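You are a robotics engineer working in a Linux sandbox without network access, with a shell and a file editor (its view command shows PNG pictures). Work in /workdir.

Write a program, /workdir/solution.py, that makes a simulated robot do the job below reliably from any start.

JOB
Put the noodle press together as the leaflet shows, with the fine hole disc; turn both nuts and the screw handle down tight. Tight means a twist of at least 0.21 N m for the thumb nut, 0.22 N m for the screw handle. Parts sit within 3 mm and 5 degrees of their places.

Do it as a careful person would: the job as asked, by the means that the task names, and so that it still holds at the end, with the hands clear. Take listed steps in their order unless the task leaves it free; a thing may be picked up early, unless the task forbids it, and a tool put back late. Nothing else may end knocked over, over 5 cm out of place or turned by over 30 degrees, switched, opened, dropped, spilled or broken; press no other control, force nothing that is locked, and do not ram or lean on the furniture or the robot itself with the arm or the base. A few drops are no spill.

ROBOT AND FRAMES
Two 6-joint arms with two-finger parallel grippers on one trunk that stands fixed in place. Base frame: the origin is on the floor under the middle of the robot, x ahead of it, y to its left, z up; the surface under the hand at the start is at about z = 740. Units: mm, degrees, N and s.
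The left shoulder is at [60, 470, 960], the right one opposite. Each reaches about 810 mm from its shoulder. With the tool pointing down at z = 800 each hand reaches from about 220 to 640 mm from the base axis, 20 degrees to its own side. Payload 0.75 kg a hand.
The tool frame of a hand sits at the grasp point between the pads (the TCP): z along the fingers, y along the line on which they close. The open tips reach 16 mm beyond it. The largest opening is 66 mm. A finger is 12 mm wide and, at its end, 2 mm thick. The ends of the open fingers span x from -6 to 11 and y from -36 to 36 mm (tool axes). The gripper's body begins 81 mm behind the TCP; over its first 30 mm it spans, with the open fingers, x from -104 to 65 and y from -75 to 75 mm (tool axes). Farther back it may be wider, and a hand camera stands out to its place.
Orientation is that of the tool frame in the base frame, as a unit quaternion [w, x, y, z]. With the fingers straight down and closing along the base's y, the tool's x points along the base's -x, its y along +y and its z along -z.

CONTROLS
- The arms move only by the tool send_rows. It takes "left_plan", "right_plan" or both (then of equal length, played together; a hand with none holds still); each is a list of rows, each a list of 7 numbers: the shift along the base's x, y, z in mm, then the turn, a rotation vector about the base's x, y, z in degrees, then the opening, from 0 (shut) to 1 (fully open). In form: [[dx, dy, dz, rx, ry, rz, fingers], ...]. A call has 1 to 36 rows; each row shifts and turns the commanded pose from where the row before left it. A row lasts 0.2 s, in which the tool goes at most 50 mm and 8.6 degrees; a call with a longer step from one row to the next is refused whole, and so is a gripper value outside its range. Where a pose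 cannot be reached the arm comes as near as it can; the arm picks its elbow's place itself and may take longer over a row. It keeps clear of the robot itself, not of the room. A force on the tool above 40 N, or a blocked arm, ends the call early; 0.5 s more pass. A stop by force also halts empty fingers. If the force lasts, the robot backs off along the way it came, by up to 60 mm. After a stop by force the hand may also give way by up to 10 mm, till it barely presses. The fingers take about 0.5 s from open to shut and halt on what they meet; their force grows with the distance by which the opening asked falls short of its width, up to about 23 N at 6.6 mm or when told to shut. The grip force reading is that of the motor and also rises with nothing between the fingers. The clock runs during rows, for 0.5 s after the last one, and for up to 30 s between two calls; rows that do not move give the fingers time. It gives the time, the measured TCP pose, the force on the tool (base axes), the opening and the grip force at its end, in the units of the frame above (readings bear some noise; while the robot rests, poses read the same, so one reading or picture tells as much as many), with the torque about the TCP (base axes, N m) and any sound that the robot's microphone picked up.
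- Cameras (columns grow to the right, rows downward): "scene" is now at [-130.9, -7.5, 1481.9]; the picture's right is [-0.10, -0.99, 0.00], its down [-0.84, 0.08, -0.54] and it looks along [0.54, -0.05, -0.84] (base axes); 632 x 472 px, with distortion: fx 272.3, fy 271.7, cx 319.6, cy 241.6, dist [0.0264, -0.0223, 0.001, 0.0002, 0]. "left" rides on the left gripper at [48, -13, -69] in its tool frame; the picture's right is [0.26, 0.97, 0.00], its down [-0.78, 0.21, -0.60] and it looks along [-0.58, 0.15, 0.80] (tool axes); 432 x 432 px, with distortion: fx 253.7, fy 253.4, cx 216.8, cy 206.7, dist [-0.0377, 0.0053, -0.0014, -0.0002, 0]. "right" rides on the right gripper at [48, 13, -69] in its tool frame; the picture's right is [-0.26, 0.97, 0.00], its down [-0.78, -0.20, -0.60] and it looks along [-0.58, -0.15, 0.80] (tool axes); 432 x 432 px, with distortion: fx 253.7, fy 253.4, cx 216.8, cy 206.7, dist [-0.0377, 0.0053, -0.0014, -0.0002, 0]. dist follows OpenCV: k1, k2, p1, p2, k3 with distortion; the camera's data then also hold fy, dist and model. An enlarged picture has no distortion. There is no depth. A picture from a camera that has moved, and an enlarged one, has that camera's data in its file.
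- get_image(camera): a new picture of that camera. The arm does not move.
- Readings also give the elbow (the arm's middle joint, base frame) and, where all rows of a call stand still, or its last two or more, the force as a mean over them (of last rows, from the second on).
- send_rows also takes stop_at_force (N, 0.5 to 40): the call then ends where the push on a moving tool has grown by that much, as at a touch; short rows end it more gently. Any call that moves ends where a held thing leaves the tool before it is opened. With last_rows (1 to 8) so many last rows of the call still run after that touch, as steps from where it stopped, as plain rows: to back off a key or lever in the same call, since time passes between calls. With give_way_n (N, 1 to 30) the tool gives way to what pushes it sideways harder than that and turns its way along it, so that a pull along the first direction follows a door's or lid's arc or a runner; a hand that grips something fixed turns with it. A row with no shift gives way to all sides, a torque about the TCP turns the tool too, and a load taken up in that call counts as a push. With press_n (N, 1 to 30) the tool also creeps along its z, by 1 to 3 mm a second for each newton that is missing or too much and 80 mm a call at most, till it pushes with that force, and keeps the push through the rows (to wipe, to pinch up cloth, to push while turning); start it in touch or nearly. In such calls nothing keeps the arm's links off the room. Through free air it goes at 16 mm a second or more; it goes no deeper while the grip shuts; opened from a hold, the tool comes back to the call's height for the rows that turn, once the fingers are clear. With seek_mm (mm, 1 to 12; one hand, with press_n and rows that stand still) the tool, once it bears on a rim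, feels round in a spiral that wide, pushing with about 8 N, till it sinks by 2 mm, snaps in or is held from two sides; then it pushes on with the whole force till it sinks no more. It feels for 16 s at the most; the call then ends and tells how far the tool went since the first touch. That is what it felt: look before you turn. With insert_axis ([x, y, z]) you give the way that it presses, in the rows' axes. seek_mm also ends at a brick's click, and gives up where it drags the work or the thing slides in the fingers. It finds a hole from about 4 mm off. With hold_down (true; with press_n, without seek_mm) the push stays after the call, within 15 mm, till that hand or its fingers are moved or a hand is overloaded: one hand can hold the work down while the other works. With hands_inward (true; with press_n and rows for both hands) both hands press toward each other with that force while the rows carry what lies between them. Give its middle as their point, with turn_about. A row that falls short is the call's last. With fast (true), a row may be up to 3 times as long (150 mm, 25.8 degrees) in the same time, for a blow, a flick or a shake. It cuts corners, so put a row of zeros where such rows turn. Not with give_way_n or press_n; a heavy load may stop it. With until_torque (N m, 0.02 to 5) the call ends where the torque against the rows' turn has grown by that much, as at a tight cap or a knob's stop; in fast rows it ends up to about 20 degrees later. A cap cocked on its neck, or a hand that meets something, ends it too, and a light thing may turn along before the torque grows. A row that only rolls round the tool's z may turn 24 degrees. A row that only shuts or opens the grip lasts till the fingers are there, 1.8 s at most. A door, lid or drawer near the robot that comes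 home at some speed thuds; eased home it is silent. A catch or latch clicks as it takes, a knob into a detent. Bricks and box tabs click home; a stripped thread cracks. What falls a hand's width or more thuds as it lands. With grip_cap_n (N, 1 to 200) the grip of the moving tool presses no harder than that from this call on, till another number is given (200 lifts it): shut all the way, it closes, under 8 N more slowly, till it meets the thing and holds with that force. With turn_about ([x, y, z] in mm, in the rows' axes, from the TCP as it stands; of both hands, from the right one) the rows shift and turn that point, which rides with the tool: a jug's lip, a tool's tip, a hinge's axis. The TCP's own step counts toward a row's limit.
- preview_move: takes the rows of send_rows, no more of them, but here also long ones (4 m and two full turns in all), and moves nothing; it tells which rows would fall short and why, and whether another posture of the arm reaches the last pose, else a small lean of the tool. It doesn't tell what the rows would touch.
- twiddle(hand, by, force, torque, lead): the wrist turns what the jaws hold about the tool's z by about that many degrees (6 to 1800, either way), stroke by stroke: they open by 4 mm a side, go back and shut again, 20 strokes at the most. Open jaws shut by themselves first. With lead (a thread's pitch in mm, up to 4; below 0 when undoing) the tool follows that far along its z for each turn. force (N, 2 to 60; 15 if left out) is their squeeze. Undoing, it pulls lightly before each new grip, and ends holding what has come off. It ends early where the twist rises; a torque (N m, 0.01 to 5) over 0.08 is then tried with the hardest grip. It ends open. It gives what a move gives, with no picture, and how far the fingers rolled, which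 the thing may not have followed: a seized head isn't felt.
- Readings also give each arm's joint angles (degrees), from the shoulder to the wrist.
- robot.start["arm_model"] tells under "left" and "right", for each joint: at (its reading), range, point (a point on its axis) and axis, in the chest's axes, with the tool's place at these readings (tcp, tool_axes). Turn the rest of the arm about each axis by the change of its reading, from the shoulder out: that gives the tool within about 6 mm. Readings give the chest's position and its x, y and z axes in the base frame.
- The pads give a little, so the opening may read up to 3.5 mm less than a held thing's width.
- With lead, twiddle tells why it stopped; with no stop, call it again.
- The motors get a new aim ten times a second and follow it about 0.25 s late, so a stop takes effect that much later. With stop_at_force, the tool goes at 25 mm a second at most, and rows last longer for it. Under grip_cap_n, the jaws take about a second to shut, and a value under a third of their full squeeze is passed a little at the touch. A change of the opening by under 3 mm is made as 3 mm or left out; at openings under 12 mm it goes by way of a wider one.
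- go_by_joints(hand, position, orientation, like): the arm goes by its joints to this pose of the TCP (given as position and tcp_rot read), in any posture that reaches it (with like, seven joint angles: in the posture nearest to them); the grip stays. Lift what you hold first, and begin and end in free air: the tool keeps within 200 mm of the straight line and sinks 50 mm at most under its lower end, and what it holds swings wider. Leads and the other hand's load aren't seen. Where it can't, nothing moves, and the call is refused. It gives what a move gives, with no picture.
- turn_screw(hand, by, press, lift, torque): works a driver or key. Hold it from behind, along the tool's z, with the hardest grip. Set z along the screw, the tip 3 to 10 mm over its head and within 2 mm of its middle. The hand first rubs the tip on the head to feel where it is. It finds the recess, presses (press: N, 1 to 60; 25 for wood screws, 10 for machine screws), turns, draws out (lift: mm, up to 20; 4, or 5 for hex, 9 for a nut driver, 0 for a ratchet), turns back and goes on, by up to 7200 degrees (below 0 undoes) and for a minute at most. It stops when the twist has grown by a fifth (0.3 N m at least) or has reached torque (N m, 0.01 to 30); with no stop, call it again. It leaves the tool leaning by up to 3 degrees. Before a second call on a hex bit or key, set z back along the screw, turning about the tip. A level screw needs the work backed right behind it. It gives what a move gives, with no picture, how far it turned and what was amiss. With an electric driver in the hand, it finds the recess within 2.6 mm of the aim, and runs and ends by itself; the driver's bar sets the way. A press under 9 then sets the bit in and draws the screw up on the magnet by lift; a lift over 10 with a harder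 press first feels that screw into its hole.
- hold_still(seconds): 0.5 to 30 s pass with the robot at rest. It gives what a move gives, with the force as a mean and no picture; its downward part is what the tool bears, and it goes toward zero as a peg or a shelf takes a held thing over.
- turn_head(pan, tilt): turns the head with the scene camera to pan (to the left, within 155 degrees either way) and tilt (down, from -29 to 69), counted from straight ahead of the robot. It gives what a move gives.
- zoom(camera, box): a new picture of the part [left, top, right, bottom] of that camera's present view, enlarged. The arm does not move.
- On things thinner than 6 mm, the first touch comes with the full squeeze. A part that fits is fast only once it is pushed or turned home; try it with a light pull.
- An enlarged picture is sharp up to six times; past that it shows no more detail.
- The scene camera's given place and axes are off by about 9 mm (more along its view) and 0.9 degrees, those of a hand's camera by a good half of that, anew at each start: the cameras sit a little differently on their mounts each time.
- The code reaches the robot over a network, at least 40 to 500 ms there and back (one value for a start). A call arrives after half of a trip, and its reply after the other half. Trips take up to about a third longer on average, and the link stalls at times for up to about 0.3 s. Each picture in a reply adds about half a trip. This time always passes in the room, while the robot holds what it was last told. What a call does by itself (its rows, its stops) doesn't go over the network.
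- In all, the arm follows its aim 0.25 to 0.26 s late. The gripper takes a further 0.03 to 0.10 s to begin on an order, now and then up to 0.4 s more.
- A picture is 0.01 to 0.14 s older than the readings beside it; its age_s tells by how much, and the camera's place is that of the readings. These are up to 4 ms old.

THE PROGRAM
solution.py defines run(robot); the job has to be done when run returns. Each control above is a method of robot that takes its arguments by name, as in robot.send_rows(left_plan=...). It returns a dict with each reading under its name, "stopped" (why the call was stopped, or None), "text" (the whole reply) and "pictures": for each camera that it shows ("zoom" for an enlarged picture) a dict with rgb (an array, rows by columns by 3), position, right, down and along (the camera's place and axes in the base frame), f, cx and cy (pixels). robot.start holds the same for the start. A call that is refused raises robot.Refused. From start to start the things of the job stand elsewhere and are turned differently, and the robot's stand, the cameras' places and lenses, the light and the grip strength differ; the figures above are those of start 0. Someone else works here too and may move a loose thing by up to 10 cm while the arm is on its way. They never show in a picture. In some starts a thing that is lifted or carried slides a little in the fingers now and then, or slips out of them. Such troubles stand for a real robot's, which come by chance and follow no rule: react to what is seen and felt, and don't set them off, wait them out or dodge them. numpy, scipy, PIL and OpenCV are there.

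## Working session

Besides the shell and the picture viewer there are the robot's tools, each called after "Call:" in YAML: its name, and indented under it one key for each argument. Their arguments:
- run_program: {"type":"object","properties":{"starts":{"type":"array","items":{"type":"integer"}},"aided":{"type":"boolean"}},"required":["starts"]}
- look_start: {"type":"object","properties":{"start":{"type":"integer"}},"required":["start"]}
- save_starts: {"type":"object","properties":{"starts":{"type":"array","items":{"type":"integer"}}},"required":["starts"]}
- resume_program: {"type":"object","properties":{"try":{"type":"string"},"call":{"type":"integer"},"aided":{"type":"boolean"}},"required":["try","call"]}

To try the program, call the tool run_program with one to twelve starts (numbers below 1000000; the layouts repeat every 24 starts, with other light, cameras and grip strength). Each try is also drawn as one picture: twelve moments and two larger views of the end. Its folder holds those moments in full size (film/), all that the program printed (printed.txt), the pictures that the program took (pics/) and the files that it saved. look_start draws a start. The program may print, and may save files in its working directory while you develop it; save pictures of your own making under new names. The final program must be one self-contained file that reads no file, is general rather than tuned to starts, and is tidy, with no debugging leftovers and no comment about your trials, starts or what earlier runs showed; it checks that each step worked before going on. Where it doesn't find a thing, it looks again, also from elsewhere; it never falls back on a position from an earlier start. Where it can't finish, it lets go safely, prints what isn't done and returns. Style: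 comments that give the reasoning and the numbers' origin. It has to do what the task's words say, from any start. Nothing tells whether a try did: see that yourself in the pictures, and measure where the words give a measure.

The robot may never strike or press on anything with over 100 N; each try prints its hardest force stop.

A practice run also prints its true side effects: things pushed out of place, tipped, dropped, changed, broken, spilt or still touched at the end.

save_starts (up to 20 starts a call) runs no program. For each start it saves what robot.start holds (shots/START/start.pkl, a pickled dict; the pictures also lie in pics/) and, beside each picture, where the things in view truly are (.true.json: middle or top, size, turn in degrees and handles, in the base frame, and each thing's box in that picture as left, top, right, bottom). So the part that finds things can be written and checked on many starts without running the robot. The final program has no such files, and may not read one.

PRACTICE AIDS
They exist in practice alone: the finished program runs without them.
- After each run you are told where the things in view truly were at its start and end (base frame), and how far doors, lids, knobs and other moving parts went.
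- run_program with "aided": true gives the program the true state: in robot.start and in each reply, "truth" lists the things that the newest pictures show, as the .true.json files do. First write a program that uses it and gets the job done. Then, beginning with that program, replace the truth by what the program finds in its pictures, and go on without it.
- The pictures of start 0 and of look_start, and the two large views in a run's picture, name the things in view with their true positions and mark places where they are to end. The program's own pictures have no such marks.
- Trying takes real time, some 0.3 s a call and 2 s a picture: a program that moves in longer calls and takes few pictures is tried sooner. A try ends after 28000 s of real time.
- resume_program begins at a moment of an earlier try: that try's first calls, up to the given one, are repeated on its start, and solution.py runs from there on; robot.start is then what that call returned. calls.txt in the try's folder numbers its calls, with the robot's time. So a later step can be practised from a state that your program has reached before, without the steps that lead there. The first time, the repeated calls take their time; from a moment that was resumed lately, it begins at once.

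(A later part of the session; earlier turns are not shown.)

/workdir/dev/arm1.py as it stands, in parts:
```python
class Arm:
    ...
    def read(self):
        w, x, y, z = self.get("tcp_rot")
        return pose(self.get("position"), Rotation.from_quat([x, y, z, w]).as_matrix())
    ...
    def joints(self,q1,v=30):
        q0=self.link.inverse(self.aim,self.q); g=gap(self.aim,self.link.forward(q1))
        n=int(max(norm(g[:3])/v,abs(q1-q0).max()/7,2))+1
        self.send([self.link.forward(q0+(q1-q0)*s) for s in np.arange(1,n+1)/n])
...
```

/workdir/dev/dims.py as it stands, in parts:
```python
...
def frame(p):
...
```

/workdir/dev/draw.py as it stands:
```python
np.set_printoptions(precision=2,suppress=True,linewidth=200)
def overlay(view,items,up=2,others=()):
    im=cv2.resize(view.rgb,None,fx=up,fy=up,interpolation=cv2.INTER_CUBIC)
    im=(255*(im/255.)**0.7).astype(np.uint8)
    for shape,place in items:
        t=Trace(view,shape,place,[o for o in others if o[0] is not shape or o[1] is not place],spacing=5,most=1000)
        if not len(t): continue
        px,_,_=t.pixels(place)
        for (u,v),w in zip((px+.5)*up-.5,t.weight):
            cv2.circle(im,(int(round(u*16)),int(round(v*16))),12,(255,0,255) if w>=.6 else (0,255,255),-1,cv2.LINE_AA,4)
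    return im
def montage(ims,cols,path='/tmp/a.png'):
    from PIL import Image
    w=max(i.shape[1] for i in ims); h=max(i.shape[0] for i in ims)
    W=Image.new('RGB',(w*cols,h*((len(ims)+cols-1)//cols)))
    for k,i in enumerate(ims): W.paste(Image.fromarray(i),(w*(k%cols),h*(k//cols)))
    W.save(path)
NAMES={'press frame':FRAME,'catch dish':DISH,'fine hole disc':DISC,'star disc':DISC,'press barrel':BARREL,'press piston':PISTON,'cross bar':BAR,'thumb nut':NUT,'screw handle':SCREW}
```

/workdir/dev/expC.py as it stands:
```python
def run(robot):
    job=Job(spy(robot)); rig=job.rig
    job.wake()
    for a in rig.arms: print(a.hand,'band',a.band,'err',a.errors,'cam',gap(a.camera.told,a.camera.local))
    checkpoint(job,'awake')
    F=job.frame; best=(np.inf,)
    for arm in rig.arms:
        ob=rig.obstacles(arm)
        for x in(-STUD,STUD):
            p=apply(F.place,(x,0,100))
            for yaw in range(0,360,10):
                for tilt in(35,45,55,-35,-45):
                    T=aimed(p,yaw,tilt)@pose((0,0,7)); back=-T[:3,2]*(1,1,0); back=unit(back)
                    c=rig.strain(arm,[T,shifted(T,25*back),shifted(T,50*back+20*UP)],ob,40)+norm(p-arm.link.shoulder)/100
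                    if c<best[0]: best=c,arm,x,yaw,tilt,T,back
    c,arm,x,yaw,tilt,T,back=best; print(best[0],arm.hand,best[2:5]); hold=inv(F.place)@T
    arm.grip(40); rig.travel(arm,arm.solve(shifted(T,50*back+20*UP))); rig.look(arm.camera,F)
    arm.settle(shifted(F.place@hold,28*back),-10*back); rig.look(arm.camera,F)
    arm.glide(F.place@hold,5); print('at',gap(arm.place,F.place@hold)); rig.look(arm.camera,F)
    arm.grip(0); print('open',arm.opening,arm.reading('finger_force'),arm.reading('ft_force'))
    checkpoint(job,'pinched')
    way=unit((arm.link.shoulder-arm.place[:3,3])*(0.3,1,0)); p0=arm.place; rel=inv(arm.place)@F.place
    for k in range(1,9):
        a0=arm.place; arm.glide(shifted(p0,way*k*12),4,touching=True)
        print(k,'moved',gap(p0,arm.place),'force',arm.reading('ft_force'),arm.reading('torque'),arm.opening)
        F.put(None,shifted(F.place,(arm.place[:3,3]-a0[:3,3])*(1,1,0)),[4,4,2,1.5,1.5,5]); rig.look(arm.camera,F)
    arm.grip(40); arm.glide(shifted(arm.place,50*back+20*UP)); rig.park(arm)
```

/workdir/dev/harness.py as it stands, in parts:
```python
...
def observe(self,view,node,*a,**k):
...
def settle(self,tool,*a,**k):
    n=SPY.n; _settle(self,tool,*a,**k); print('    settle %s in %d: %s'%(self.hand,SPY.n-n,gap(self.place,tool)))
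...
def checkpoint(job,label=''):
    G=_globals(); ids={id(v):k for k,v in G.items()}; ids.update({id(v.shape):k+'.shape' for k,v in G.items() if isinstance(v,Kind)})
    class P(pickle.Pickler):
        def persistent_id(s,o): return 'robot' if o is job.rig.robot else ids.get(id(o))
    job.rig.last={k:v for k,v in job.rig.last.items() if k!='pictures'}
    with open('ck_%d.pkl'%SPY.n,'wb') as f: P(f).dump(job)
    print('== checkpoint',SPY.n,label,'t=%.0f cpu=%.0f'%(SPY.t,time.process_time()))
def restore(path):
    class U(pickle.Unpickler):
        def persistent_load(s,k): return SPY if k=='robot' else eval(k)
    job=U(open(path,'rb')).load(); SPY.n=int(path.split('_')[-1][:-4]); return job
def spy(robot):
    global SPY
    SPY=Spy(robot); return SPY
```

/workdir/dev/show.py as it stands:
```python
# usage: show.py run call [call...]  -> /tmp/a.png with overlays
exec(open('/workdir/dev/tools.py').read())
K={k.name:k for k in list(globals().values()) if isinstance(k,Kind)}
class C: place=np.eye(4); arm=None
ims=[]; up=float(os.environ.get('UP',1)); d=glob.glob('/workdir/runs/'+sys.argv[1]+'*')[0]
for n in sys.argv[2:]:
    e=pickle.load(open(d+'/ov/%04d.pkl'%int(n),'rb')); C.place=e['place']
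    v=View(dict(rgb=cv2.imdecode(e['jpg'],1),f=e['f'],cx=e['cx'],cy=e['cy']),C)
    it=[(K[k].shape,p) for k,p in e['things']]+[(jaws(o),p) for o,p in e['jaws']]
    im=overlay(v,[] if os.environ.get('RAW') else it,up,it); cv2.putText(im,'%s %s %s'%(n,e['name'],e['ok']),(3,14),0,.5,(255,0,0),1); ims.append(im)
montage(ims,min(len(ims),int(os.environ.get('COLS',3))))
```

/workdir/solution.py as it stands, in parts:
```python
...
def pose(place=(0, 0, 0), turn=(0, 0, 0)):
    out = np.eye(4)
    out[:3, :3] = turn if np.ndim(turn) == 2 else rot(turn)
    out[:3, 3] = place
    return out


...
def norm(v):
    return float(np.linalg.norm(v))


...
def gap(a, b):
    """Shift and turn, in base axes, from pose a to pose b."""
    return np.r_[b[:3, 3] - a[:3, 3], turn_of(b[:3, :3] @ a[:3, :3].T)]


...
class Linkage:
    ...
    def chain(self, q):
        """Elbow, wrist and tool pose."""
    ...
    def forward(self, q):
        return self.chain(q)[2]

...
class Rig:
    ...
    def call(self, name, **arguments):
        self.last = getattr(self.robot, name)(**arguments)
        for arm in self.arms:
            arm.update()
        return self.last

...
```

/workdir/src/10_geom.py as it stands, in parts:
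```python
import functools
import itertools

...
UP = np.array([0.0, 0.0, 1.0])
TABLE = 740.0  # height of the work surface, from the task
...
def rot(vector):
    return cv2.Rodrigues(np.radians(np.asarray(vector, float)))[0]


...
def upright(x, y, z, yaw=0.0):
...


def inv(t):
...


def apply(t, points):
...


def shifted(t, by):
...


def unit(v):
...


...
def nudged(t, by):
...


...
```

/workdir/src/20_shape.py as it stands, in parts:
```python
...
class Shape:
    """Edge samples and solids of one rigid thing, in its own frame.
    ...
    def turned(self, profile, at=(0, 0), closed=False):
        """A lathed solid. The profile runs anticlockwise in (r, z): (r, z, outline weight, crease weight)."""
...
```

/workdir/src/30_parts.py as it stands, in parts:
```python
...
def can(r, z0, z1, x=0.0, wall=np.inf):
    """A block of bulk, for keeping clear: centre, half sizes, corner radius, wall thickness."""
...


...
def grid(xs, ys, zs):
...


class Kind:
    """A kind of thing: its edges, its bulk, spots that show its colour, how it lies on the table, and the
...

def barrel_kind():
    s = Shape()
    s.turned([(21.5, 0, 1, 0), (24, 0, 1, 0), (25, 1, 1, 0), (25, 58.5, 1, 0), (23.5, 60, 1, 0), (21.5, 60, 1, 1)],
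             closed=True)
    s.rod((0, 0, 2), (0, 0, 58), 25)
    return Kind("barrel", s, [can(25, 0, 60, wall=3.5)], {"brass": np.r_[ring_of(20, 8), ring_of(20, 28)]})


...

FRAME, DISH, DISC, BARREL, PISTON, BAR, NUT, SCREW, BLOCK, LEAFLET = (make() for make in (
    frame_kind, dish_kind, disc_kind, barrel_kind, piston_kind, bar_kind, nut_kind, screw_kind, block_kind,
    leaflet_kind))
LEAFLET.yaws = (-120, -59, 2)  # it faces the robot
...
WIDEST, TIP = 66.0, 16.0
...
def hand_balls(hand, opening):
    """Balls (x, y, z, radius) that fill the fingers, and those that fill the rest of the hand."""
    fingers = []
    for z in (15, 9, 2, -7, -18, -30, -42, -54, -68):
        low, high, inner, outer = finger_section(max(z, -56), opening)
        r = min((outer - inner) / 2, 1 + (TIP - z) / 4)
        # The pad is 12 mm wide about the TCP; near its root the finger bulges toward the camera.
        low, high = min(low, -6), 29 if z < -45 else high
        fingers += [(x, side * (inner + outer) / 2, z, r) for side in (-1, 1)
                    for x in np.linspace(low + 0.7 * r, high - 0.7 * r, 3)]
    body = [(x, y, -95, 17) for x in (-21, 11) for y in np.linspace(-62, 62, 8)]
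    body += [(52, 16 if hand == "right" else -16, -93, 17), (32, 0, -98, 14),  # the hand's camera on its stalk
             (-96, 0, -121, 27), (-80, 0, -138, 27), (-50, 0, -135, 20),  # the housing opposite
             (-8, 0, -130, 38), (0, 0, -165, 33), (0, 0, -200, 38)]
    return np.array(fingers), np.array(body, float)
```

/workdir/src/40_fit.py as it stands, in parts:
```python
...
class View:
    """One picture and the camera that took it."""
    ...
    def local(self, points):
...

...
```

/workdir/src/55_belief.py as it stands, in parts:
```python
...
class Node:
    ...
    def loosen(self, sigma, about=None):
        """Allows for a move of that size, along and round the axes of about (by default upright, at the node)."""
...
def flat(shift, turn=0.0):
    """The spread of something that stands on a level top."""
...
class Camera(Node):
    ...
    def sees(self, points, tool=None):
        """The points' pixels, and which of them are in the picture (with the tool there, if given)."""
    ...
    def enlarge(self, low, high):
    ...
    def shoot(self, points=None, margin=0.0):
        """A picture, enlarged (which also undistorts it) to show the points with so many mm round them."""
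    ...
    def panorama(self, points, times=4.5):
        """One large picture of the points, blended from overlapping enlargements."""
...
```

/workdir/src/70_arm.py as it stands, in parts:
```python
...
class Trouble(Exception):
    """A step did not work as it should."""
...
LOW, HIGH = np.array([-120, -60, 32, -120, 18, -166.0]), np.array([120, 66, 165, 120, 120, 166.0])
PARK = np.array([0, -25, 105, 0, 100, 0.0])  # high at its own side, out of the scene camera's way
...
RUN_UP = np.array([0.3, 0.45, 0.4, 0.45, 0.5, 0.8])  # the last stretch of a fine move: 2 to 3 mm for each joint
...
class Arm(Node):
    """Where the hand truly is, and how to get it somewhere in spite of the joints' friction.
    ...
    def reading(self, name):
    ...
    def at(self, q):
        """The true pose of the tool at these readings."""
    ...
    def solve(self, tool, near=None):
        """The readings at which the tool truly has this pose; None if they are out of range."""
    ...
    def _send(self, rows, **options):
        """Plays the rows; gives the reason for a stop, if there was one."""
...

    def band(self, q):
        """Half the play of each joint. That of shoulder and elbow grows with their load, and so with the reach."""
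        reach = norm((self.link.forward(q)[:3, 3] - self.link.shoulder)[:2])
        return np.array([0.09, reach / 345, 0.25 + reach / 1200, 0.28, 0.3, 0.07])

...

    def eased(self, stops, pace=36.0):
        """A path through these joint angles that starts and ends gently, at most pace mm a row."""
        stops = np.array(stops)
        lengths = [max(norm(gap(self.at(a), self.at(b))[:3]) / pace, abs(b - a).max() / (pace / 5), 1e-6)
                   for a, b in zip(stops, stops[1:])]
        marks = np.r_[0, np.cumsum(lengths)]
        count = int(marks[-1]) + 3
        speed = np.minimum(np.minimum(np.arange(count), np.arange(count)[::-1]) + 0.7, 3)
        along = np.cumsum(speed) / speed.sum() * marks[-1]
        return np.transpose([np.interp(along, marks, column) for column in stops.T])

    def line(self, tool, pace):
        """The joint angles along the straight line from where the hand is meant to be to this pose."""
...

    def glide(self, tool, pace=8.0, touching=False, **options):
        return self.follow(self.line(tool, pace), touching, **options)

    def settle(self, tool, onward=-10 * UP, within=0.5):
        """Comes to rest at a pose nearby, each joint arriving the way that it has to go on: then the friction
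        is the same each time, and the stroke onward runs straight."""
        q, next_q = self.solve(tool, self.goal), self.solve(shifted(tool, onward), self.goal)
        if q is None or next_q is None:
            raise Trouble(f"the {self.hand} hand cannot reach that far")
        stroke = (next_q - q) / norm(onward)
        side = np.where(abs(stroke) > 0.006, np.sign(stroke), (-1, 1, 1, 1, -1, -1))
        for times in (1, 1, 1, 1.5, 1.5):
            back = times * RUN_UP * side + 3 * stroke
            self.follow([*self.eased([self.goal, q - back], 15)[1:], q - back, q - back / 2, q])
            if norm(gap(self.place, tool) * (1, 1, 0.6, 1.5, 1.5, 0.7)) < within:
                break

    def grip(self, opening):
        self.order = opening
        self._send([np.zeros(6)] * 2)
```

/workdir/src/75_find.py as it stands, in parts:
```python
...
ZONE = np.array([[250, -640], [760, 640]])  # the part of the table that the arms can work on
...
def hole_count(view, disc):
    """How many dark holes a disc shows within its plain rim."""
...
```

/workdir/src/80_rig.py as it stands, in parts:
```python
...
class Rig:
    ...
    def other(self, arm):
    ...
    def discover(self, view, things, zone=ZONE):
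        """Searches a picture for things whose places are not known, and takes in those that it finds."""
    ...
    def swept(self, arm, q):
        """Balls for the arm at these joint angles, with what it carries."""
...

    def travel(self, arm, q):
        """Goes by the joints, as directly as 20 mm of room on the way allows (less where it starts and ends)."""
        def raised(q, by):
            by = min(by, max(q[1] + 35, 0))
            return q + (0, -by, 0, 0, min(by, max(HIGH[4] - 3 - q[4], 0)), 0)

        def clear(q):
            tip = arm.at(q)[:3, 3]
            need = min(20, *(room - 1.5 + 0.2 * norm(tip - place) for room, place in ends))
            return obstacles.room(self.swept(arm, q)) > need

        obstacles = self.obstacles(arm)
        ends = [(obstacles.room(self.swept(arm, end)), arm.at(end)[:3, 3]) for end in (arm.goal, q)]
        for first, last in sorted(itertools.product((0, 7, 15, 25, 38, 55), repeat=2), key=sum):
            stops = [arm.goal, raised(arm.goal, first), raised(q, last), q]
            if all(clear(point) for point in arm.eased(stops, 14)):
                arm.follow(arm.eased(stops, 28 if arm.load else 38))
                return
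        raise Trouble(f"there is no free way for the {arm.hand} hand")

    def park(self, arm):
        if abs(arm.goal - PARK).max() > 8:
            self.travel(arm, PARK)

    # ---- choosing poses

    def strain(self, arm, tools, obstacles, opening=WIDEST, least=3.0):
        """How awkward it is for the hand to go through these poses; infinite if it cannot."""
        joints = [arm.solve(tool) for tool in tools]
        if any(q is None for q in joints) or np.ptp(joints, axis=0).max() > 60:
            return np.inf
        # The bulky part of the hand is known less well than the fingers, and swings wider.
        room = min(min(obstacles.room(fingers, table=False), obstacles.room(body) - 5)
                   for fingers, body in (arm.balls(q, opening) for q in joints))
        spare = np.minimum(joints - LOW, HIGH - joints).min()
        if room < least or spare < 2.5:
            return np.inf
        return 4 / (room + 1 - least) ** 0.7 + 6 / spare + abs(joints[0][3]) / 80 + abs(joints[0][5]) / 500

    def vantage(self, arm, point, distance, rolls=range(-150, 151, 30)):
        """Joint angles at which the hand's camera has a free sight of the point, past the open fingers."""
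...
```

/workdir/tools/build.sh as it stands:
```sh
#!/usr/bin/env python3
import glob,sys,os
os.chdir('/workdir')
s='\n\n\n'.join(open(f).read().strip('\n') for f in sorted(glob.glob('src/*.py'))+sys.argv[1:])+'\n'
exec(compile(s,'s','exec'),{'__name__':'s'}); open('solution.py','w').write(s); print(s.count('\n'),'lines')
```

```bash
cd /workdir && python3 - <<'EOF'
s=open('/workdir/src/70_arm.py').read()
i=s.index('    def band(self, q):'); j=s.index('    def eased(')
s=s[:i]+'''    def slack(self, q):
        """How far each joint sags, and half its play. At the shoulder both grow with the load, so with the reach."""
        _, wrist, tool = self.link.chain(q)
        load = norm((wrist + 90 * tool[:3, 2] - self.link.shoulder)[:2]) / 500
        return (np.array([0, 1.45 * load + 0.15, 0.25, 0, -0.08, 0]),
                np.array([0.14, 0.77 * load + 0.45, 0.43, 0.16, 0.18, 0.14]))

    def command(self, q):
        sag, band = self.slack(q)
        return self.link.forward(q - sag + self.pull * band)

    def forget_command(self):
        """For when the robot has set the command to the measured pose."""
        sag, band = self.slack(self.q)
        self.goal, self.pull = self.q, (sag / band).clip(-1, 1)

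    def follow(self, path, learn=1.0, **options):
        """Takes the joints along the path, a row for each point. Of what they then still lack, the share learn
        is put down to the command, so that the next move makes up for it; in touch with something that is 0."""
        aim, mark, rows = self.command(self.goal), self.goal, []
        for q in path:
            moves = abs(q - mark) > 0.06
            self.pull, mark = np.where(moves, np.sign(q - mark), self.pull), np.where(moves, q, mark)
            step, aim = gap(aim, self.command(q)), self.command(q)
            count = int(max(norm(step[:3]) / 49, norm(step[3:]) / 8.5)) + 1
            rows += [step / count] * count
        idle = abs(np.diff([self.goal, *path], axis=0)).sum(0) < 0.15
        self.goal = path[-1]
        stopped = self._send(rows + [np.zeros(6)], **options)
        if stopped and not options:
            raise Trouble(f"the {self.hand} hand met something")
        if not stopped:
            lack = learn * (self.goal - self.q)
            self.goal, self.pull = self.goal - lack, (self.pull + idle * lack / self.slack(self.q)[1]).clip(-1, 1)
        return stopped

'''+s[j:]
s=s.replace('''pace=8.0, touching=False, **options):
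        return self.follow(self.line(tool, pace), touching, **options)''','''pace=8.0, learn=1.0, **options):
        return self.follow(self.line(tool, pace), learn, **options)''')
i=s.index('        for times in (1, 1, 1, 1.5, 1.5):'); j=s.index('    def grip(')
s=s[:i]+'''        # Each try lands some 0.4 mm off by chance, so only the first one is believed in full.
        for times, learn in ((1, 1), (1, 0.6), (1, 0.5), (1.5, 0.5), (1.5, 0.5)):
            back = times * RUN_UP * side + 3 * stroke
            self.follow([*self.eased([self.goal, q - back], 15)[1:], q - back, q - back / 2, q], learn)
            if norm(gap(self.place, tool) * (1, 1, 0.4, 0.7, 0.7, 0.4)) < within:
                break

'''+s[j:]
s=s.replace('within=0.5','within=0.7')
open('/workdir/src/70_arm.py','w').write(s)
EOF
sed -n 1,200p src/70_arm.py | sed -n 75,175p
```

```text
        """The true pose of the tool at these readings."""
        return nudged(self.link.forward(q + self.errors[:6]), self._rest)

    def solve(self, tool, near=None):
        """The readings at which the tool truly has this pose; None if they are out of range."""
        q = self.link.inverse(nudged(tool, -self._rest), near)
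        return q - self.errors[:6] if q is not None and in_range(q - self.errors[:6]) else None

    def balls(self, q=None, opening=None):
        """Balls that fill the fingers, and those that fill the rest of the hand and the forearm."""
        elbow, wrist, tool = self.link.chain((self.q if q is None else q) + self.errors[:6])
        tool = nudged(tool, self._rest)
        fingers, body = hand_balls(self.hand, self.opening if opening is None else opening)
        forearm = np.c_[np.linspace(elbow, wrist, 7), np.full(7, 40)]
        return moved_balls(tool, fingers), np.r_[moved_balls(tool, body), forearm]

    # ---- moving

    def _send(self, rows, **options):
        """Plays the rows; gives the reason for a stop, if there was one."""
        for first in range(0, len(rows), 36):
            plan = [[*map(float, row), self.order / WIDEST] for row in rows[first:first + 36]]
            stopped = self.rig.call("send_rows", **{self.hand + "_plan": plan}, **options)["stopped"]
            if stopped:
                self.forget_command()
                if "held thing left" in stopped:
                    raise Trouble("a thing slipped out of the fingers")
                return stopped
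        return None

    def slack(self, q):
        """How far each joint sags, and half its play. At the shoulder both grow with the load, so with the reach."""
        _, wrist, tool = self.link.chain(q)
        load = norm((wrist + 90 * tool[:3, 2] - self.link.shoulder)[:2]) / 500
        return (np.array([0, 1.45 * load + 0.15, 0.25, 0, -0.08, 0]),
                np.array([0.14, 0.77 * load + 0.45, 0.43, 0.16, 0.18, 0.14]))

    def command(self, q):
        sag, band = self.slack(q)
        return self.link.forward(q - sag + self.pull * band)

    def forget_command(self):
        """For when the robot has set the command to the measured pose."""
        sag, band = self.slack(self.q)
        self.goal, self.pull = self.q, (sag / band).clip(-1, 1)

    def follow(self, path, learn=1.0, **options):
        """Takes the joints along the path, a row for each point. Of what they then still lack, the share learn
        is put down to the command, so that the next move makes up for it; in touch with something that is 0."""
        aim, mark, rows = self.command(self.goal), self.goal, []
        for q in path:
            moves = abs(q - mark) > 0.06
            self.pull, mark = np.where(moves, np.sign(q - mark), self.pull), np.where(moves, q, mark)
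            step, aim = gap(aim, self.command(q)), self.command(q)
            count = int(max(norm(step[:3]) / 49, norm(step[3:]) / 8.5)) + 1
            rows += [step / count] * count
        idle = abs(np.diff([self.goal, *path], axis=0)).sum(0) < 0.15
        self.goal = path[-1]
        stopped = self._send(rows + [np.zeros(6)], **options)
        if stopped and not options:
            raise Trouble(f"the {self.hand} hand met something")
        if not stopped:
            lack = learn * (self.goal - self.q)
            self.goal, self.pull = self.goal - lack, (self.pull + idle * lack / self.slack(self.q)[1]).clip(-1, 1)
        return stopped

    def eased(self, stops, pace=36.0):
        """A path through these joint angles that starts and ends gently, at most pace mm a row."""
        stops = np.array(stops)
        lengths = [max(norm(gap(self.at(a), self.at(b))[:3]) / pace, abs(b - a).max() / (pace / 5), 1e-6)
                   for a, b in zip(stops, stops[1:])]
        marks = np.r_[0, np.cumsum(lengths)]
        count = int(marks[-1]) + 3
        speed = np.minimum(np.minimum(np.arange(count), np.arange(count)[::-1]) + 0.7, 3)
        along = np.cumsum(speed) / speed.sum() * marks[-1]
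        return np.transpose([np.interp(along, marks, column) for column in stops.T])

    def line(self, tool, pace):
        """The joint angles along the straight line from where the hand is meant to be to this pose."""
        start, path = self.at(self.goal), [self.goal]
        way = gap(start, tool)
        count = int(max(norm(way[:3]), 3 * norm(way[3:])) / pace) + 1
        for k in range(count):
            path.append(self.solve(nudged(start, way * (k + 1) / count), path[-1]))
            if path[-1] is None:
                raise Trouble(f"the {self.hand} hand cannot reach that far")
        return path[1:]

    def glide(self, tool, pace=8.0, learn=1.0, **options):
        return self.follow(self.line(tool, pace), learn, **options)

    def settle(self, tool, onward=-10 * UP, within=0.7):
        """Comes to rest at a pose nearby, each joint arriving the way that it has to go on: then the friction
        is the same each time, and the stroke onward runs straight."""
        q, next_q = self.solve(tool, self.goal), self.solve(shifted(tool, onward), self.goal)
        if q is None or next_q is None:
            raise Trouble(f"the {self.hand} hand cannot reach that far")
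        stroke = (next_q - q) / norm(onward)
        side = np.where(abs(stroke) > 0.006, np.sign(stroke), (-1, 1, 1, 1, -1, -1))
        # Each try lands some 0.4 mm off by chance, so only the first one is believed in full.
        for times, learn in ((1, 1), (1, 0.6), (1, 0.5), (1.5, 0.5), (1.5, 0.5)):
```

```bash
cd /workdir && python3 - <<'EOF'
s=open('/workdir/src/10_geom.py').read()
s=s.replace("import functools\n","import collections\nimport functools\n")
open('/workdir/src/10_geom.py','w').write(s)

s=open('/workdir/src/30_parts.py').read()
s=s.replace('''def barrel_kind():''','''def stand_kind():
    s = Shape()
    s.turned([(0, 0, 0, 0), (18, 0, 1, 0), (18, 12, 1, 0), (0, 12, 0, 0)])
    return Kind("stand", s, [can(18, 0, 12)], {})


def barrel_kind():''')
s=s.replace('''FRAME, DISH, DISC, BARREL, PISTON, BAR, NUT, SCREW, BLOCK, LEAFLET = (make() for make in (
    frame_kind, dish_kind, disc_kind, barrel_kind, piston_kind, bar_kind, nut_kind, screw_kind, block_kind,
    leaflet_kind))''','''FRAME, DISH, DISC, STAND, BARREL, PISTON, BAR, NUT, SCREW, BLOCK, LEAFLET = (make() for make in (
    frame_kind, dish_kind, disc_kind, stand_kind, barrel_kind, piston_kind, bar_kind, nut_kind, screw_kind,
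    block_kind, leaflet_kind))''')
s=s.replace('''        # The pad is 12 mm wide about the TCP; near its root the finger bulges toward the camera.
        low, high = min(low, -6), 29 if z < -45 else high
''','''        high = 29 if z < -45 else high  # near its root the finger bulges toward the camera
''')
open('/workdir/src/30_parts.py','w').write(s)

s=open('/workdir/src/70_arm.py').read()
s=s.replace('''    def balls(self, q=None''','''    def reach(self, tool, near=None):
        q = self.solve(tool, near)
        if q is None:
            raise Trouble(f"the {self.hand} hand cannot reach that far")
        return q

    def balls(self, q=None''')
s=s.replace('''            path.append(self.solve(nudged(start, way * (k + 1) / count), path[-1]))
            if path[-1] is None:
                raise Trouble(f"the {self.hand} hand cannot reach that far")
''','''            path.append(self.reach(nudged(start, way * (k + 1) / count), path[-1]))
''')
s=s.replace('''        q, next_q = self.solve(tool, self.goal), self.solve(shifted(tool, onward), self.goal)
        if q is None or next_q is None:
            raise Trouble(f"the {self.hand} hand cannot reach that far")
        stroke = (next_q - q) / norm(onward)
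''','''        q = self.reach(tool, self.goal)
        stroke = (self.reach(shifted(tool, onward), q) - q) / norm(onward)
''')
s=s.replace('''    def grip(self, opening):
        self.order = opening
        self._send([np.zeros(6)] * 2)''','''    def push(self, tool, pace=3.0):
        """Goes for a pose that may lie beyond a touch; gives the shift that the hand is then short of it."""
        self.glide(tool, pace, learn=0)
        return gap(self.place, tool)[:3]

    def relax(self):
        """Takes the command back to where the hand is, so that it presses on nothing."""
        step, self.goal = gap(self.command(self.goal), self.command(self.q)), self.q
        self._send([step / 4] * 4)

    def grip(self, opening):
        if opening != self.order:
            self.order = opening
            self._send([np.zeros(6)] * 2)''')
open('/workdir/src/70_arm.py','w').write(s)

s=open('/workdir/src/80_rig.py').read()
i=s.index('    def travel('); j=s.index('    def park(')
s=s[:i]+'''    def travel(self, arm, q):
        """Goes by the joints, as low as 20 mm of room on the way allows (less where it starts and ends)."""
        def ladder(q):
            """Ever higher poses over this one: straight up while that is in reach, then by the shoulder."""
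            rungs = [q]
            for _ in range(6):
                top = rungs[-1]
                higher = arm.solve(shifted(arm.at(top), 55 * UP), top)
                if higher is None:
                    by = np.clip(top[1] + 35, 0, 9)
                    higher = top + (0, -by, 0, 0, np.clip(HIGH[4] - 3 - top[4], 0, by), 0)
                rungs.append(higher)
            return rungs

        def clear(q):
            tip = arm.at(q)[:3, 3]
            need = min(20, *(room - 1.5 + 0.15 * norm(tip - place) for room, place in ends))
            return obstacles.room(self.swept(arm, q)) > need

        obstacles = self.obstacles(arm)
        ends = [(obstacles.room(self.swept(arm, end)), arm.at(end)[:3, 3]) for end in (arm.goal, q)]
        up, down = ladder(arm.goal), ladder(q)
        for first, last in sorted(itertools.product(range(7), repeat=2), key=sum):
            stops = up[:first + 1] + down[last::-1]
            if all(clear(point) for point in arm.eased(stops, 14)):
                arm.follow(arm.eased(stops, 28 if arm.load else 38))
                return
        raise Trouble(f"there is no free way for the {arm.hand} hand")

'''+s[j:]
s=s.replace('''        room = min(min(obstacles.room(fingers, table=False), obstacles.room(body) - 5)
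                   for fingers, body in (arm.balls(q, opening) for q in joints))
        spare = np.minimum(joints - LOW, HIGH - joints).min()
        if room < least or spare < 2.5:
            return np.inf
''','''        spare, room = np.minimum(joints - LOW, HIGH - joints).min(), np.inf
        for q in joints[::-1]:
            fingers, body = arm.balls(q, opening)
            room = min(room, obstacles.room(fingers, table=False), obstacles.room(body) - 5)
            if room < least or spare < 2.5 or (fingers[:, 2] - fingers[:, 3]).min() < TABLE + 1:
                return np.inf
''')
s=s.replace('''        # The bulky part of the hand is known less well than the fingers, and swings wider.
        spare, room''','''        spare, room''').replace('''            room = min(room, obstacles.room(fingers''','''            # The bulky part of the hand is known less well than the fingers, and swings wider.
            room = min(room, obstacles.room(fingers''')
open('/workdir/src/80_rig.py','w').write(s)
EOF
cat > src/85_plan.py <<'EOF'
# ---------------------------------------------------------------- where to take a thing, and how to get it to its place

Grip = collections.namedtuple("Grip", "hold width opening cost")  # hold is the tool's pose in the thing's frame
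Move = collections.namedtuple("Move", "cost arm grip hold seat spin")
HOVER = 6.0  # the height over a rim from which a thing is lowered


def aimed(point, depth, yaw=0.0, tilt=0.0, lean=0.0, x=2.0):
    """The tool pose that has a point so deep between the fingers: turned about the upright, tilted about the
    line on which they close, and leaning across it. The pads' middle is 2 mm to the tool's +x."""
    turn = rot((0, 0, yaw)) @ rot((lean, 0, 0)) @ rot((0, 180 - tilt, 0))
    return pose(point - turn @ (x, 0, TIP - depth), turn)


def grips(point, depth, width, opening, most, lean=0.0, x=2.0, base=pose()):
    """Grips at every tilt up to most. Tilting keeps the pads flat on upright walls, and adds to the reach."""
    return [Grip(base @ aimed(point, depth, 0, tilt, lean, x), width, opening, (tilt / 30) ** 2)
            for tilt in sorted(range(-most, most + 1, 10), key=abs)]


GRIPS = {
    # The dish is too wide, so it is pinched by its wall, which leans out by 29 degrees.
    DISH: grips((0, 46, 11), 4.5, 2.5, 14, 20, -29) + grips((0, -46, 11), 4.5, 2.5, 14, 20, 29),
    DISC: grips((0, 0, 2), 4, 51, WIDEST, 40),
    BARREL: grips((0, 0, 44), 9, 50, WIDEST, 50),
    PISTON: grips((0, 0, 65), 9, 17.8, 40, 50),
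    BAR: grips((0, 0, 8.5), 4.5, 30, 50, 30),
    # A nut is turned about the tool's z, so that has to be its axis.
    NUT: grips((0, 0, 10), 4.5, 29.7, 50, 40, x=0),
    # The lying screw is taken by its shank, from either side of its handle.
    SCREW: [grip for side in (90, -90) for yaw in (90, -90) for grip in
            grips((0, 0, 0), 7, 12, 34, 30, base=pose((0, 0, 42), (side, 0, 0)) @ upright(0, 0, 0, yaw))],
}
HANDLE = Grip(aimed((0, 0, 90), 11, x=0), 18, 40, 0)


def spins(kind):
    """The turns about its own axis that leave a thing looking the same."""
    return range(0, 360, kind.period or 10)


def spun(angle):
    return upright(0, 0, 0, angle)


def way_out(tool):
    """The steepest direction in which the fingers leave a thing without brushing it."""
    return unit(UP - tool[:3, 1] * tool[2, 1])


class Seat:
    """Where a thing is to go: a pose on a parent (None for the table). Over that, in mm: gate is the rim that
    it has to pass, lift the height over the rim from which the hand first looks, and drop where it is let go."""

    def __init__(self, parent, local, gate=0.0, lift=40.0, drop=0.0, sideways=0.0, plumb=False):
        self.parent, self.local, self.gate, self.lift, self.drop = parent, local, gate, lift, drop
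        self.sideways, self.plumb = sideways, plumb

    @property
    def place(self):
        return self.local if self.parent is None else self.parent.place @ self.local

    def way(self, spin, hold):
        """The tool's poses on the way in; the last but one hovers over the rim."""
        tool = self.place @ spun(spin) @ hold
        way = [shifted(tool, (self.gate + HOVER) * UP), shifted(tool, self.drop * UP)]
        if self.sideways:
            side = self.place[:3, 1] * np.sign(self.place[:3, 1] @ (tool - self.place)[:3, 3])
            way.insert(0, shifted(way[0], self.sideways * side + 6 * UP))
        return [shifted(way[0], self.lift * UP)] + way


class Planner:
    """Chooses hand, grip and turn for taking one thing from where it lies."""

    def __init__(self, rig, thing, place=None):
        self.rig, self.thing, self.place = rig, thing, thing.place if place is None else place
        self.obstacles = {arm: rig.obstacles(arm, [thing]) for arm in rig.arms}
        self._takes = {}

    def take(self, arm, grip):
        """The least strain with which this grip takes the thing, and the hold that has it."""
        if (arm, id(grip)) not in self._takes:
            options = [(np.inf, None)]
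            for hold in (spun(spin) @ grip.hold for spin in spins(self.thing.kind)):
                tool = self.place @ hold
                if tool[2, 2] < -0.5:
                    way = [shifted(tool, by * way_out(tool)) for by in (70, 30, 0)]
                    options.append((self.rig.strain(arm, way, self.obstacles[arm], grip.opening), hold))
            self._takes[arm, id(grip)] = min(options, key=lambda option: option[0])
        return self._takes[arm, id(grip)]

    def put(self, arm, grip, hold, seat):
        """The least strain with which the thing, so held, goes to the seat, and the turn that has it."""
        options = []
        for spin in range(0, 360, 10) if seat.parent is None and seat.local[2, 2] > 0.9 else spins(self.thing.kind):
            way = seat.way(spin, hold)
            way[-1] = shifted(way[-1], 3 * UP)  # at the very end the fingers may all but touch
            options.append((self.rig.strain(arm, way, self.obstacles[arm], released(grip), least=1), spin))
        return min(options)

    def direct(self, seat, arms):
        """The best move straight to the seat; None if there is none."""
        best = Move(np.inf, *[None] * 5)
        for arm, grip in itertools.product(arms, GRIPS[self.thing.kind]):
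            if grip.cost < best.cost and not (seat.plumb and grip.cost):
                cost, hold = self.take(arm, grip)
                if cost + grip.cost < best.cost:
                    more, spin = self.put(arm, grip, hold, seat)
                    if cost + grip.cost + more < best.cost:
                        best = Move(cost + grip.cost + more, arm, grip, hold, seat, spin)
        return best if best.arm else None


def released(grip):
    """The opening that lets go."""
    return min(grip.width + 12, grip.opening)
EOF
cat > src/90_job.py <<'EOF'
# ---------------------------------------------------------------- the job

class Job:
    def __init__(self, robot):
        self.rig = Rig(robot)
        new = functools.partial(Thing, self.rig.belief)
        self.leaflet, self.frame, self.block = new(LEAFLET), new(FRAME), new(BLOCK)
        self.dish, self.barrel, self.piston, self.bar, self.screw = map(new, (DISH, BARREL, PISTON, BAR, SCREW))
        self.discs, self.nuts = [new(DISC), new(DISC)], [new(NUT), new(NUT)]
        # Large things are searched for first: a small one may fit a part of a large one.
        self.loose = [self.frame, self.bar, self.dish, self.screw, self.barrel, self.block, self.piston,
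                      *self.discs, *self.nuts]

    def wake(self):
        rig = self.rig
        for arm in rig.arms:
            arm.follow(arm.eased([arm.goal, PARK]))
        view = rig.head.panorama(np.r_[grid(*ZONE.T, (TABLE, TABLE + 100)), [[850, 0, TABLE + 290]]])
        rig.discover(view, [self.leaflet], np.array([[560, -350], [900, 350]]))
        rig.discover(view, self.loose)
        self.discs.sort(key=lambda disc: -hole_count(view, disc))
        for arm in rig.arms:
            self.calibrate(arm)

    def calibrate(self, arm):
        rig = self.rig
        rig.travel(arm, np.array([-35 * np.sign(arm.link.shoulder[1]), -10, 100, 0, 90, 0]))
        for opening in (10, 33, WIDEST):
            arm.grip(opening)
            view = View(arm.camera.enlarge((40, 90), (382, 432)), arm.camera)
            rig.observe(view, arm)
        for rolls in ((-30, 0, 30), (-120, -90, 90, 120)):
            q = rig.vantage(arm, apply(self.frame.place, (0, 0, 80)), 330, rolls)
            if q is not None:
                rig.travel(arm, q)
                view = arm.camera.shoot()
                for thing in sorted(rig.things, key=lambda thing: thing is not self.frame):
                    if arm.camera.sees(thing.outline)[1].mean() > 0.7:
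                        rig.observe(view, thing)
        rig.park(arm)

    # ---- taking and putting

    def pick(self, move, thing):
        rig, arm = self.rig, move.arm

        def over(height):
            tool = thing.place @ move.hold
            return shifted(tool, height * way_out(tool))

        def look():
            thing.loosen(flat(1, 1))
            if not rig.look(arm.camera, thing):
                raise Trouble(f"the {thing.name} is not where it was")

        rig.park(rig.other(arm))
        arm.grip(move.grip.opening)
        rig.travel(arm, arm.reach(over(70)))
        look()
        arm.glide(over(28), 12)
        look()
        for _ in range(3):
            arm.settle(over(16), -10 * way_out(arm.place))
            look()
            if norm(gap(arm.place, over(16))[:2]) < 1:
                break
        arm.glide(over(0), 5)
        look()
        self.close_on(arm, thing, move.grip)
        arm.glide(shifted(arm.place, 25 * UP), 6)
        self.look_at_load(arm)

    def close_on(self, arm, thing, grip):
        arm.grip(0)
        # The pads give, so the opening reads up to 3.5 mm less than the width.
        if not -4.5 < arm.opening - grip.width < 2 or arm.opening < 0.4:
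            raise Trouble(f"the fingers missed the {thing.name}")
        # Closing has drawn the thing to the middle between the fingers.
        off = (inv(arm.place) @ thing.place @ grip.hold)[1, 3] if thing.kind.period else 0
        thing.put(arm, thing.place, [1, 1.5, 1, 2, 2, 1], arm.place)
        arm.load = thing

    def look_at_load(self, arm):
        for doubt in (0, 5):
            arm.load.loosen([doubt, 0, doubt, doubt, 2 * doubt, 0], arm.place)
            if self.rig.look(arm.camera, arm.load):
                return
        raise Trouble(f"the {arm.load.name} is not as it should be in the fingers")

    def line_up(self, arm, seat, spin, within):
        """Brings the held thing to rest just over the rim of its seat, true to the picture."""
        rig, thing = self.rig, arm.load

        def hover():
            return seat.way(spin, inv(thing.local))[-2]

        for _ in range(4):
            arm.settle(hover())
            points = np.r_[thing.outline, thing.outline - (HOVER + 12) * UP]
            if len(rig.look(arm.camera, seat.parent, thing, points=points)) < 2:
                raise Trouble(f"the {thing.name} and its seat do not both show")
            if norm(gap(thing.place, seat.place)[:2]) < within:
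                break

    def bring(self, arm, seat, spin):
        rig, thing = self.rig, arm.load

        def way():
            return seat.way(spin, inv(thing.local))

        rig.travel(arm, arm.reach(way()[0]))
        thing.loosen([1, 0.2, 1, 1, 2, 0.5], arm.place)
        self.look_at_load(arm)
        for k in range(1, len(way()) - 1):
            if not rig.look(arm.camera, self.frame):
                raise Trouble("the frame is not where it was")
            arm.glide(way()[k], 10)
        rig.look(arm.camera, self.frame, seat.parent)

    def place(self, move, thing):
        rig, arm, seat = self.rig, move.arm, move.seat
        self.bring(arm, seat, move.spin)
        self.line_up(arm, seat, move.spin, 0.7)
        start = arm.place
        depth = (start - seat.way(move.spin, inv(thing.local))[-1])[2, 3] + (0 if seat.drop else 3)
        for d in sorted({min(depth, HOVER + 7), depth}):
            short = arm.push(shifted(start, -d * UP))
            print("push", d, short, arm.reading("ft_force"), gap(seat.place, thing.place))
        arm.relax()
        arm.grip(released(move.grip))
        arm.load = None
        thing.put(seat.parent, seat.place @ spun(move.spin), [1.5, 1.5, 1, 1.5, 1.5, 0.5])
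        arm.glide(shifted(arm.place, 25 * way_out(arm.place)), 6)
        rig.look(arm.camera, self.frame)
        rig.look(arm.camera, thing)
        print("seated", thing.name, gap(seat.place, thing.place))
EOF
cat > dev/expE.py <<'EOF'
def run(robot):
    job=Job(spy(robot)); rig=job.rig
    job.wake(); checkpoint(job,'awake'); F=job.frame
    for thing,seat in((job.dish,Seat(F,pose((0,0,12)),0,60,sideways=100)),(job.discs[0],Seat(F,pose((0,0,74)),16,70,drop=18)),(job.barrel,Seat(F,pose((0,0,77)),13,55)),(job.piston,Seat(job.barrel,pose(),60,30))):
        t=time.time(); m=Planner(rig,thing).direct(seat,rig.arms)
        print('PLAN',thing.name,m and (m.cost,m.arm.hand,m.grip.cost,m.spin),time.time()-t)
        if m is None: break
        job.pick(m,thing); checkpoint(job,'picked'); job.place(m,thing); checkpoint(job,'placed')
    for a in rig.arms: rig.park(a)
EOF
tools/build.sh dev/harness.py dev/expE.py
```

```text
1662 lines
```

Call:
run_program:
  starts: [0]
  aided: true

```text
start 0: the program crashed; ended at 97 s after 59 calls; force stops 0; side effects: none; picture: runs/018_start0/film.png
truly, at the start (base frame, mm): press frame middle [466.0, -44.0, 850.0], turned -123.0 degrees; catch dish middle [427.0, 390.0, 748.0], turned -143.0 degrees; fine hole disc middle [300.0, 240.0, 753.0], turned -90.0 degrees; press barrel middle [298.0, 62.0, 770.0], turned 52.0 degrees; press piston middle [324.0, -210.0, 777.0], turned 111.0 degrees; cross bar middle [456.0, -425.0, 751.0], turned -172.0 degrees; thumb nut middle [421.0, -228.0, 748.0], turned 3.0 degrees; thumb nut middle [317.0, -88.0, 748.0], turned -164.0 degrees; screw handle middle [289.0, -315.0, 752.0], turned 161.0 degrees; star disc middle [300.0, 140.0, 753.0], turned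 -90.0 degrees
truly, at the end (base frame, mm): press frame middle [466.0, -44.0, 850.0], turned -123.0 degrees; catch dish middle [427.0, 349.0, 748.0], turned -179.0 degrees; fine hole disc middle [300.0, 240.0, 753.0], turned -90.0 degrees; press barrel middle [298.0, 62.0, 770.0], turned 52.0 degrees; press piston middle [324.0, -210.0, 777.0], turned 111.0 degrees; cross bar middle [456.0, -425.0, 751.0], turned -172.0 degrees; thumb nut middle [421.0, -228.0, 748.0], turned 3.0 degrees; thumb nut middle [317.0, -88.0, 748.0], turned -164.0 degrees; screw handle middle [289.0, -315.0, 752.0], turned 161.0 degrees; star disc middle [300.0, 140.0, 753.0], turned -90.0 degrees
   0. ] err [  -2.6 -100.2    0.5] tilt 0.0/0
    [37] right sees nut     NO sc 0.00 n 0 sur 0.0 d [0. 0. 0. 0. 0. 0.] err [-1.2 -0.6  1.7] tilt 0.0/0
    [37] right sees nut     ok sc 0.68 n 31 sur 0.0 d [ 0.   0.1 -0.1  0.   0.   0. ] err [0.3 0.5 1.7] tilt 0.0/0
== checkpoint 38 awake t=65 cpu=21
PLAN dish (np.float64(4.779946988714506), 'left', 0.4444444444444444, 110) 0.3522343635559082
    [41] left sees dish    ok sc 0.83 n 447 sur 3.6 d [ 3.4 -1.4  4.5  0.3  0.4 -0.1] err [ 0.  -0.8  0.5] tilt 0.0/0
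    [43] left sees dish    ok sc 0.80 n 505 sur 0.4 d [-0.  -0.3  0.3  0.  -0.1  0.1] err [-0.  -1.1  0.5] tilt 0.0/0
    settle left in 3: [-0.39  0.41  0.58 -0.13  0.08  0.04]
    [47] left sees dish    ok sc 0.81 n 454 sur 0.1 d [ 0.1 -0.1 -0.1 -0.  -0.  -0. ] err [ 0.  -1.1  0.5] tilt 0.0/0
    settle left in 5: [ 0.18 -0.57  1.   -0.2  -0.31  0.11]
    [53] left sees dish    ok sc 0.80 n 437 sur 0.1 d [ 0.1  0.2  0.1  0.  -0.   0. ] err [ 0.  -1.   0.5] tilt 0.0/0
    [55] left sees dish    ok sc 0.77 n 374 sur 0.5 d [ 0.1 -0.3 -0.3  0.  -0.  -0. ] err [ 0.1 -1.3  0.5] tilt 0.1/0
    [58] left sees dish    ok sc 0.69 n 253 sur 30.3 d [-0.6  1.6  6.  -4.6  6.7  0.3] err [ 0.1 -0.8  0.4] tilt 8.1/8
== checkpoint 58 picked t=93 cpu=22
  !! stop at call 59 send_rows stopped in row 10 (left hand): the held thing left the tool; the commanded pose is now the measured one
Traceback (most recent call last):
  File "solution.py", line 1661, in run
    job.pick(m,thing); checkpoint(job,'picked'); job.place(m,thing); checkpoint(job,'placed')
                                                 ~~~~~~~~~^^^^^^^^^
  File "solution.py", line 1574, in place
    self.bring(arm, seat, move.spin)
    ~~~~~~~~~~^^^^^^^^^^^^^^^^^^^^^^
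  File "solution.py", line 1563, in bring
    rig.travel(arm, arm.reach(way()[0]))
    ~~~~~~~~~~^^^^^^^^^^^^^^^^^^^^^^^^^^
  File "solution.py", line 1296, in travel
    arm.follow(arm.eased(stops, 28 if arm.load else 38))
    ~~~~~~~~~~^^^^^^^^^^^^^^^^^^^^^^^^^^^^^^^^^^^^^^^^^^
  File "solution.py", line 1047, in follow
    stopped = self._send(rows + [np.zeros(6)], **options)
  File "solution.py", line 1015, in _send
    raise Trouble("a thing slipped out of the fingers")
<run_path>.Trouble: a thing slipped out of the fingers
```

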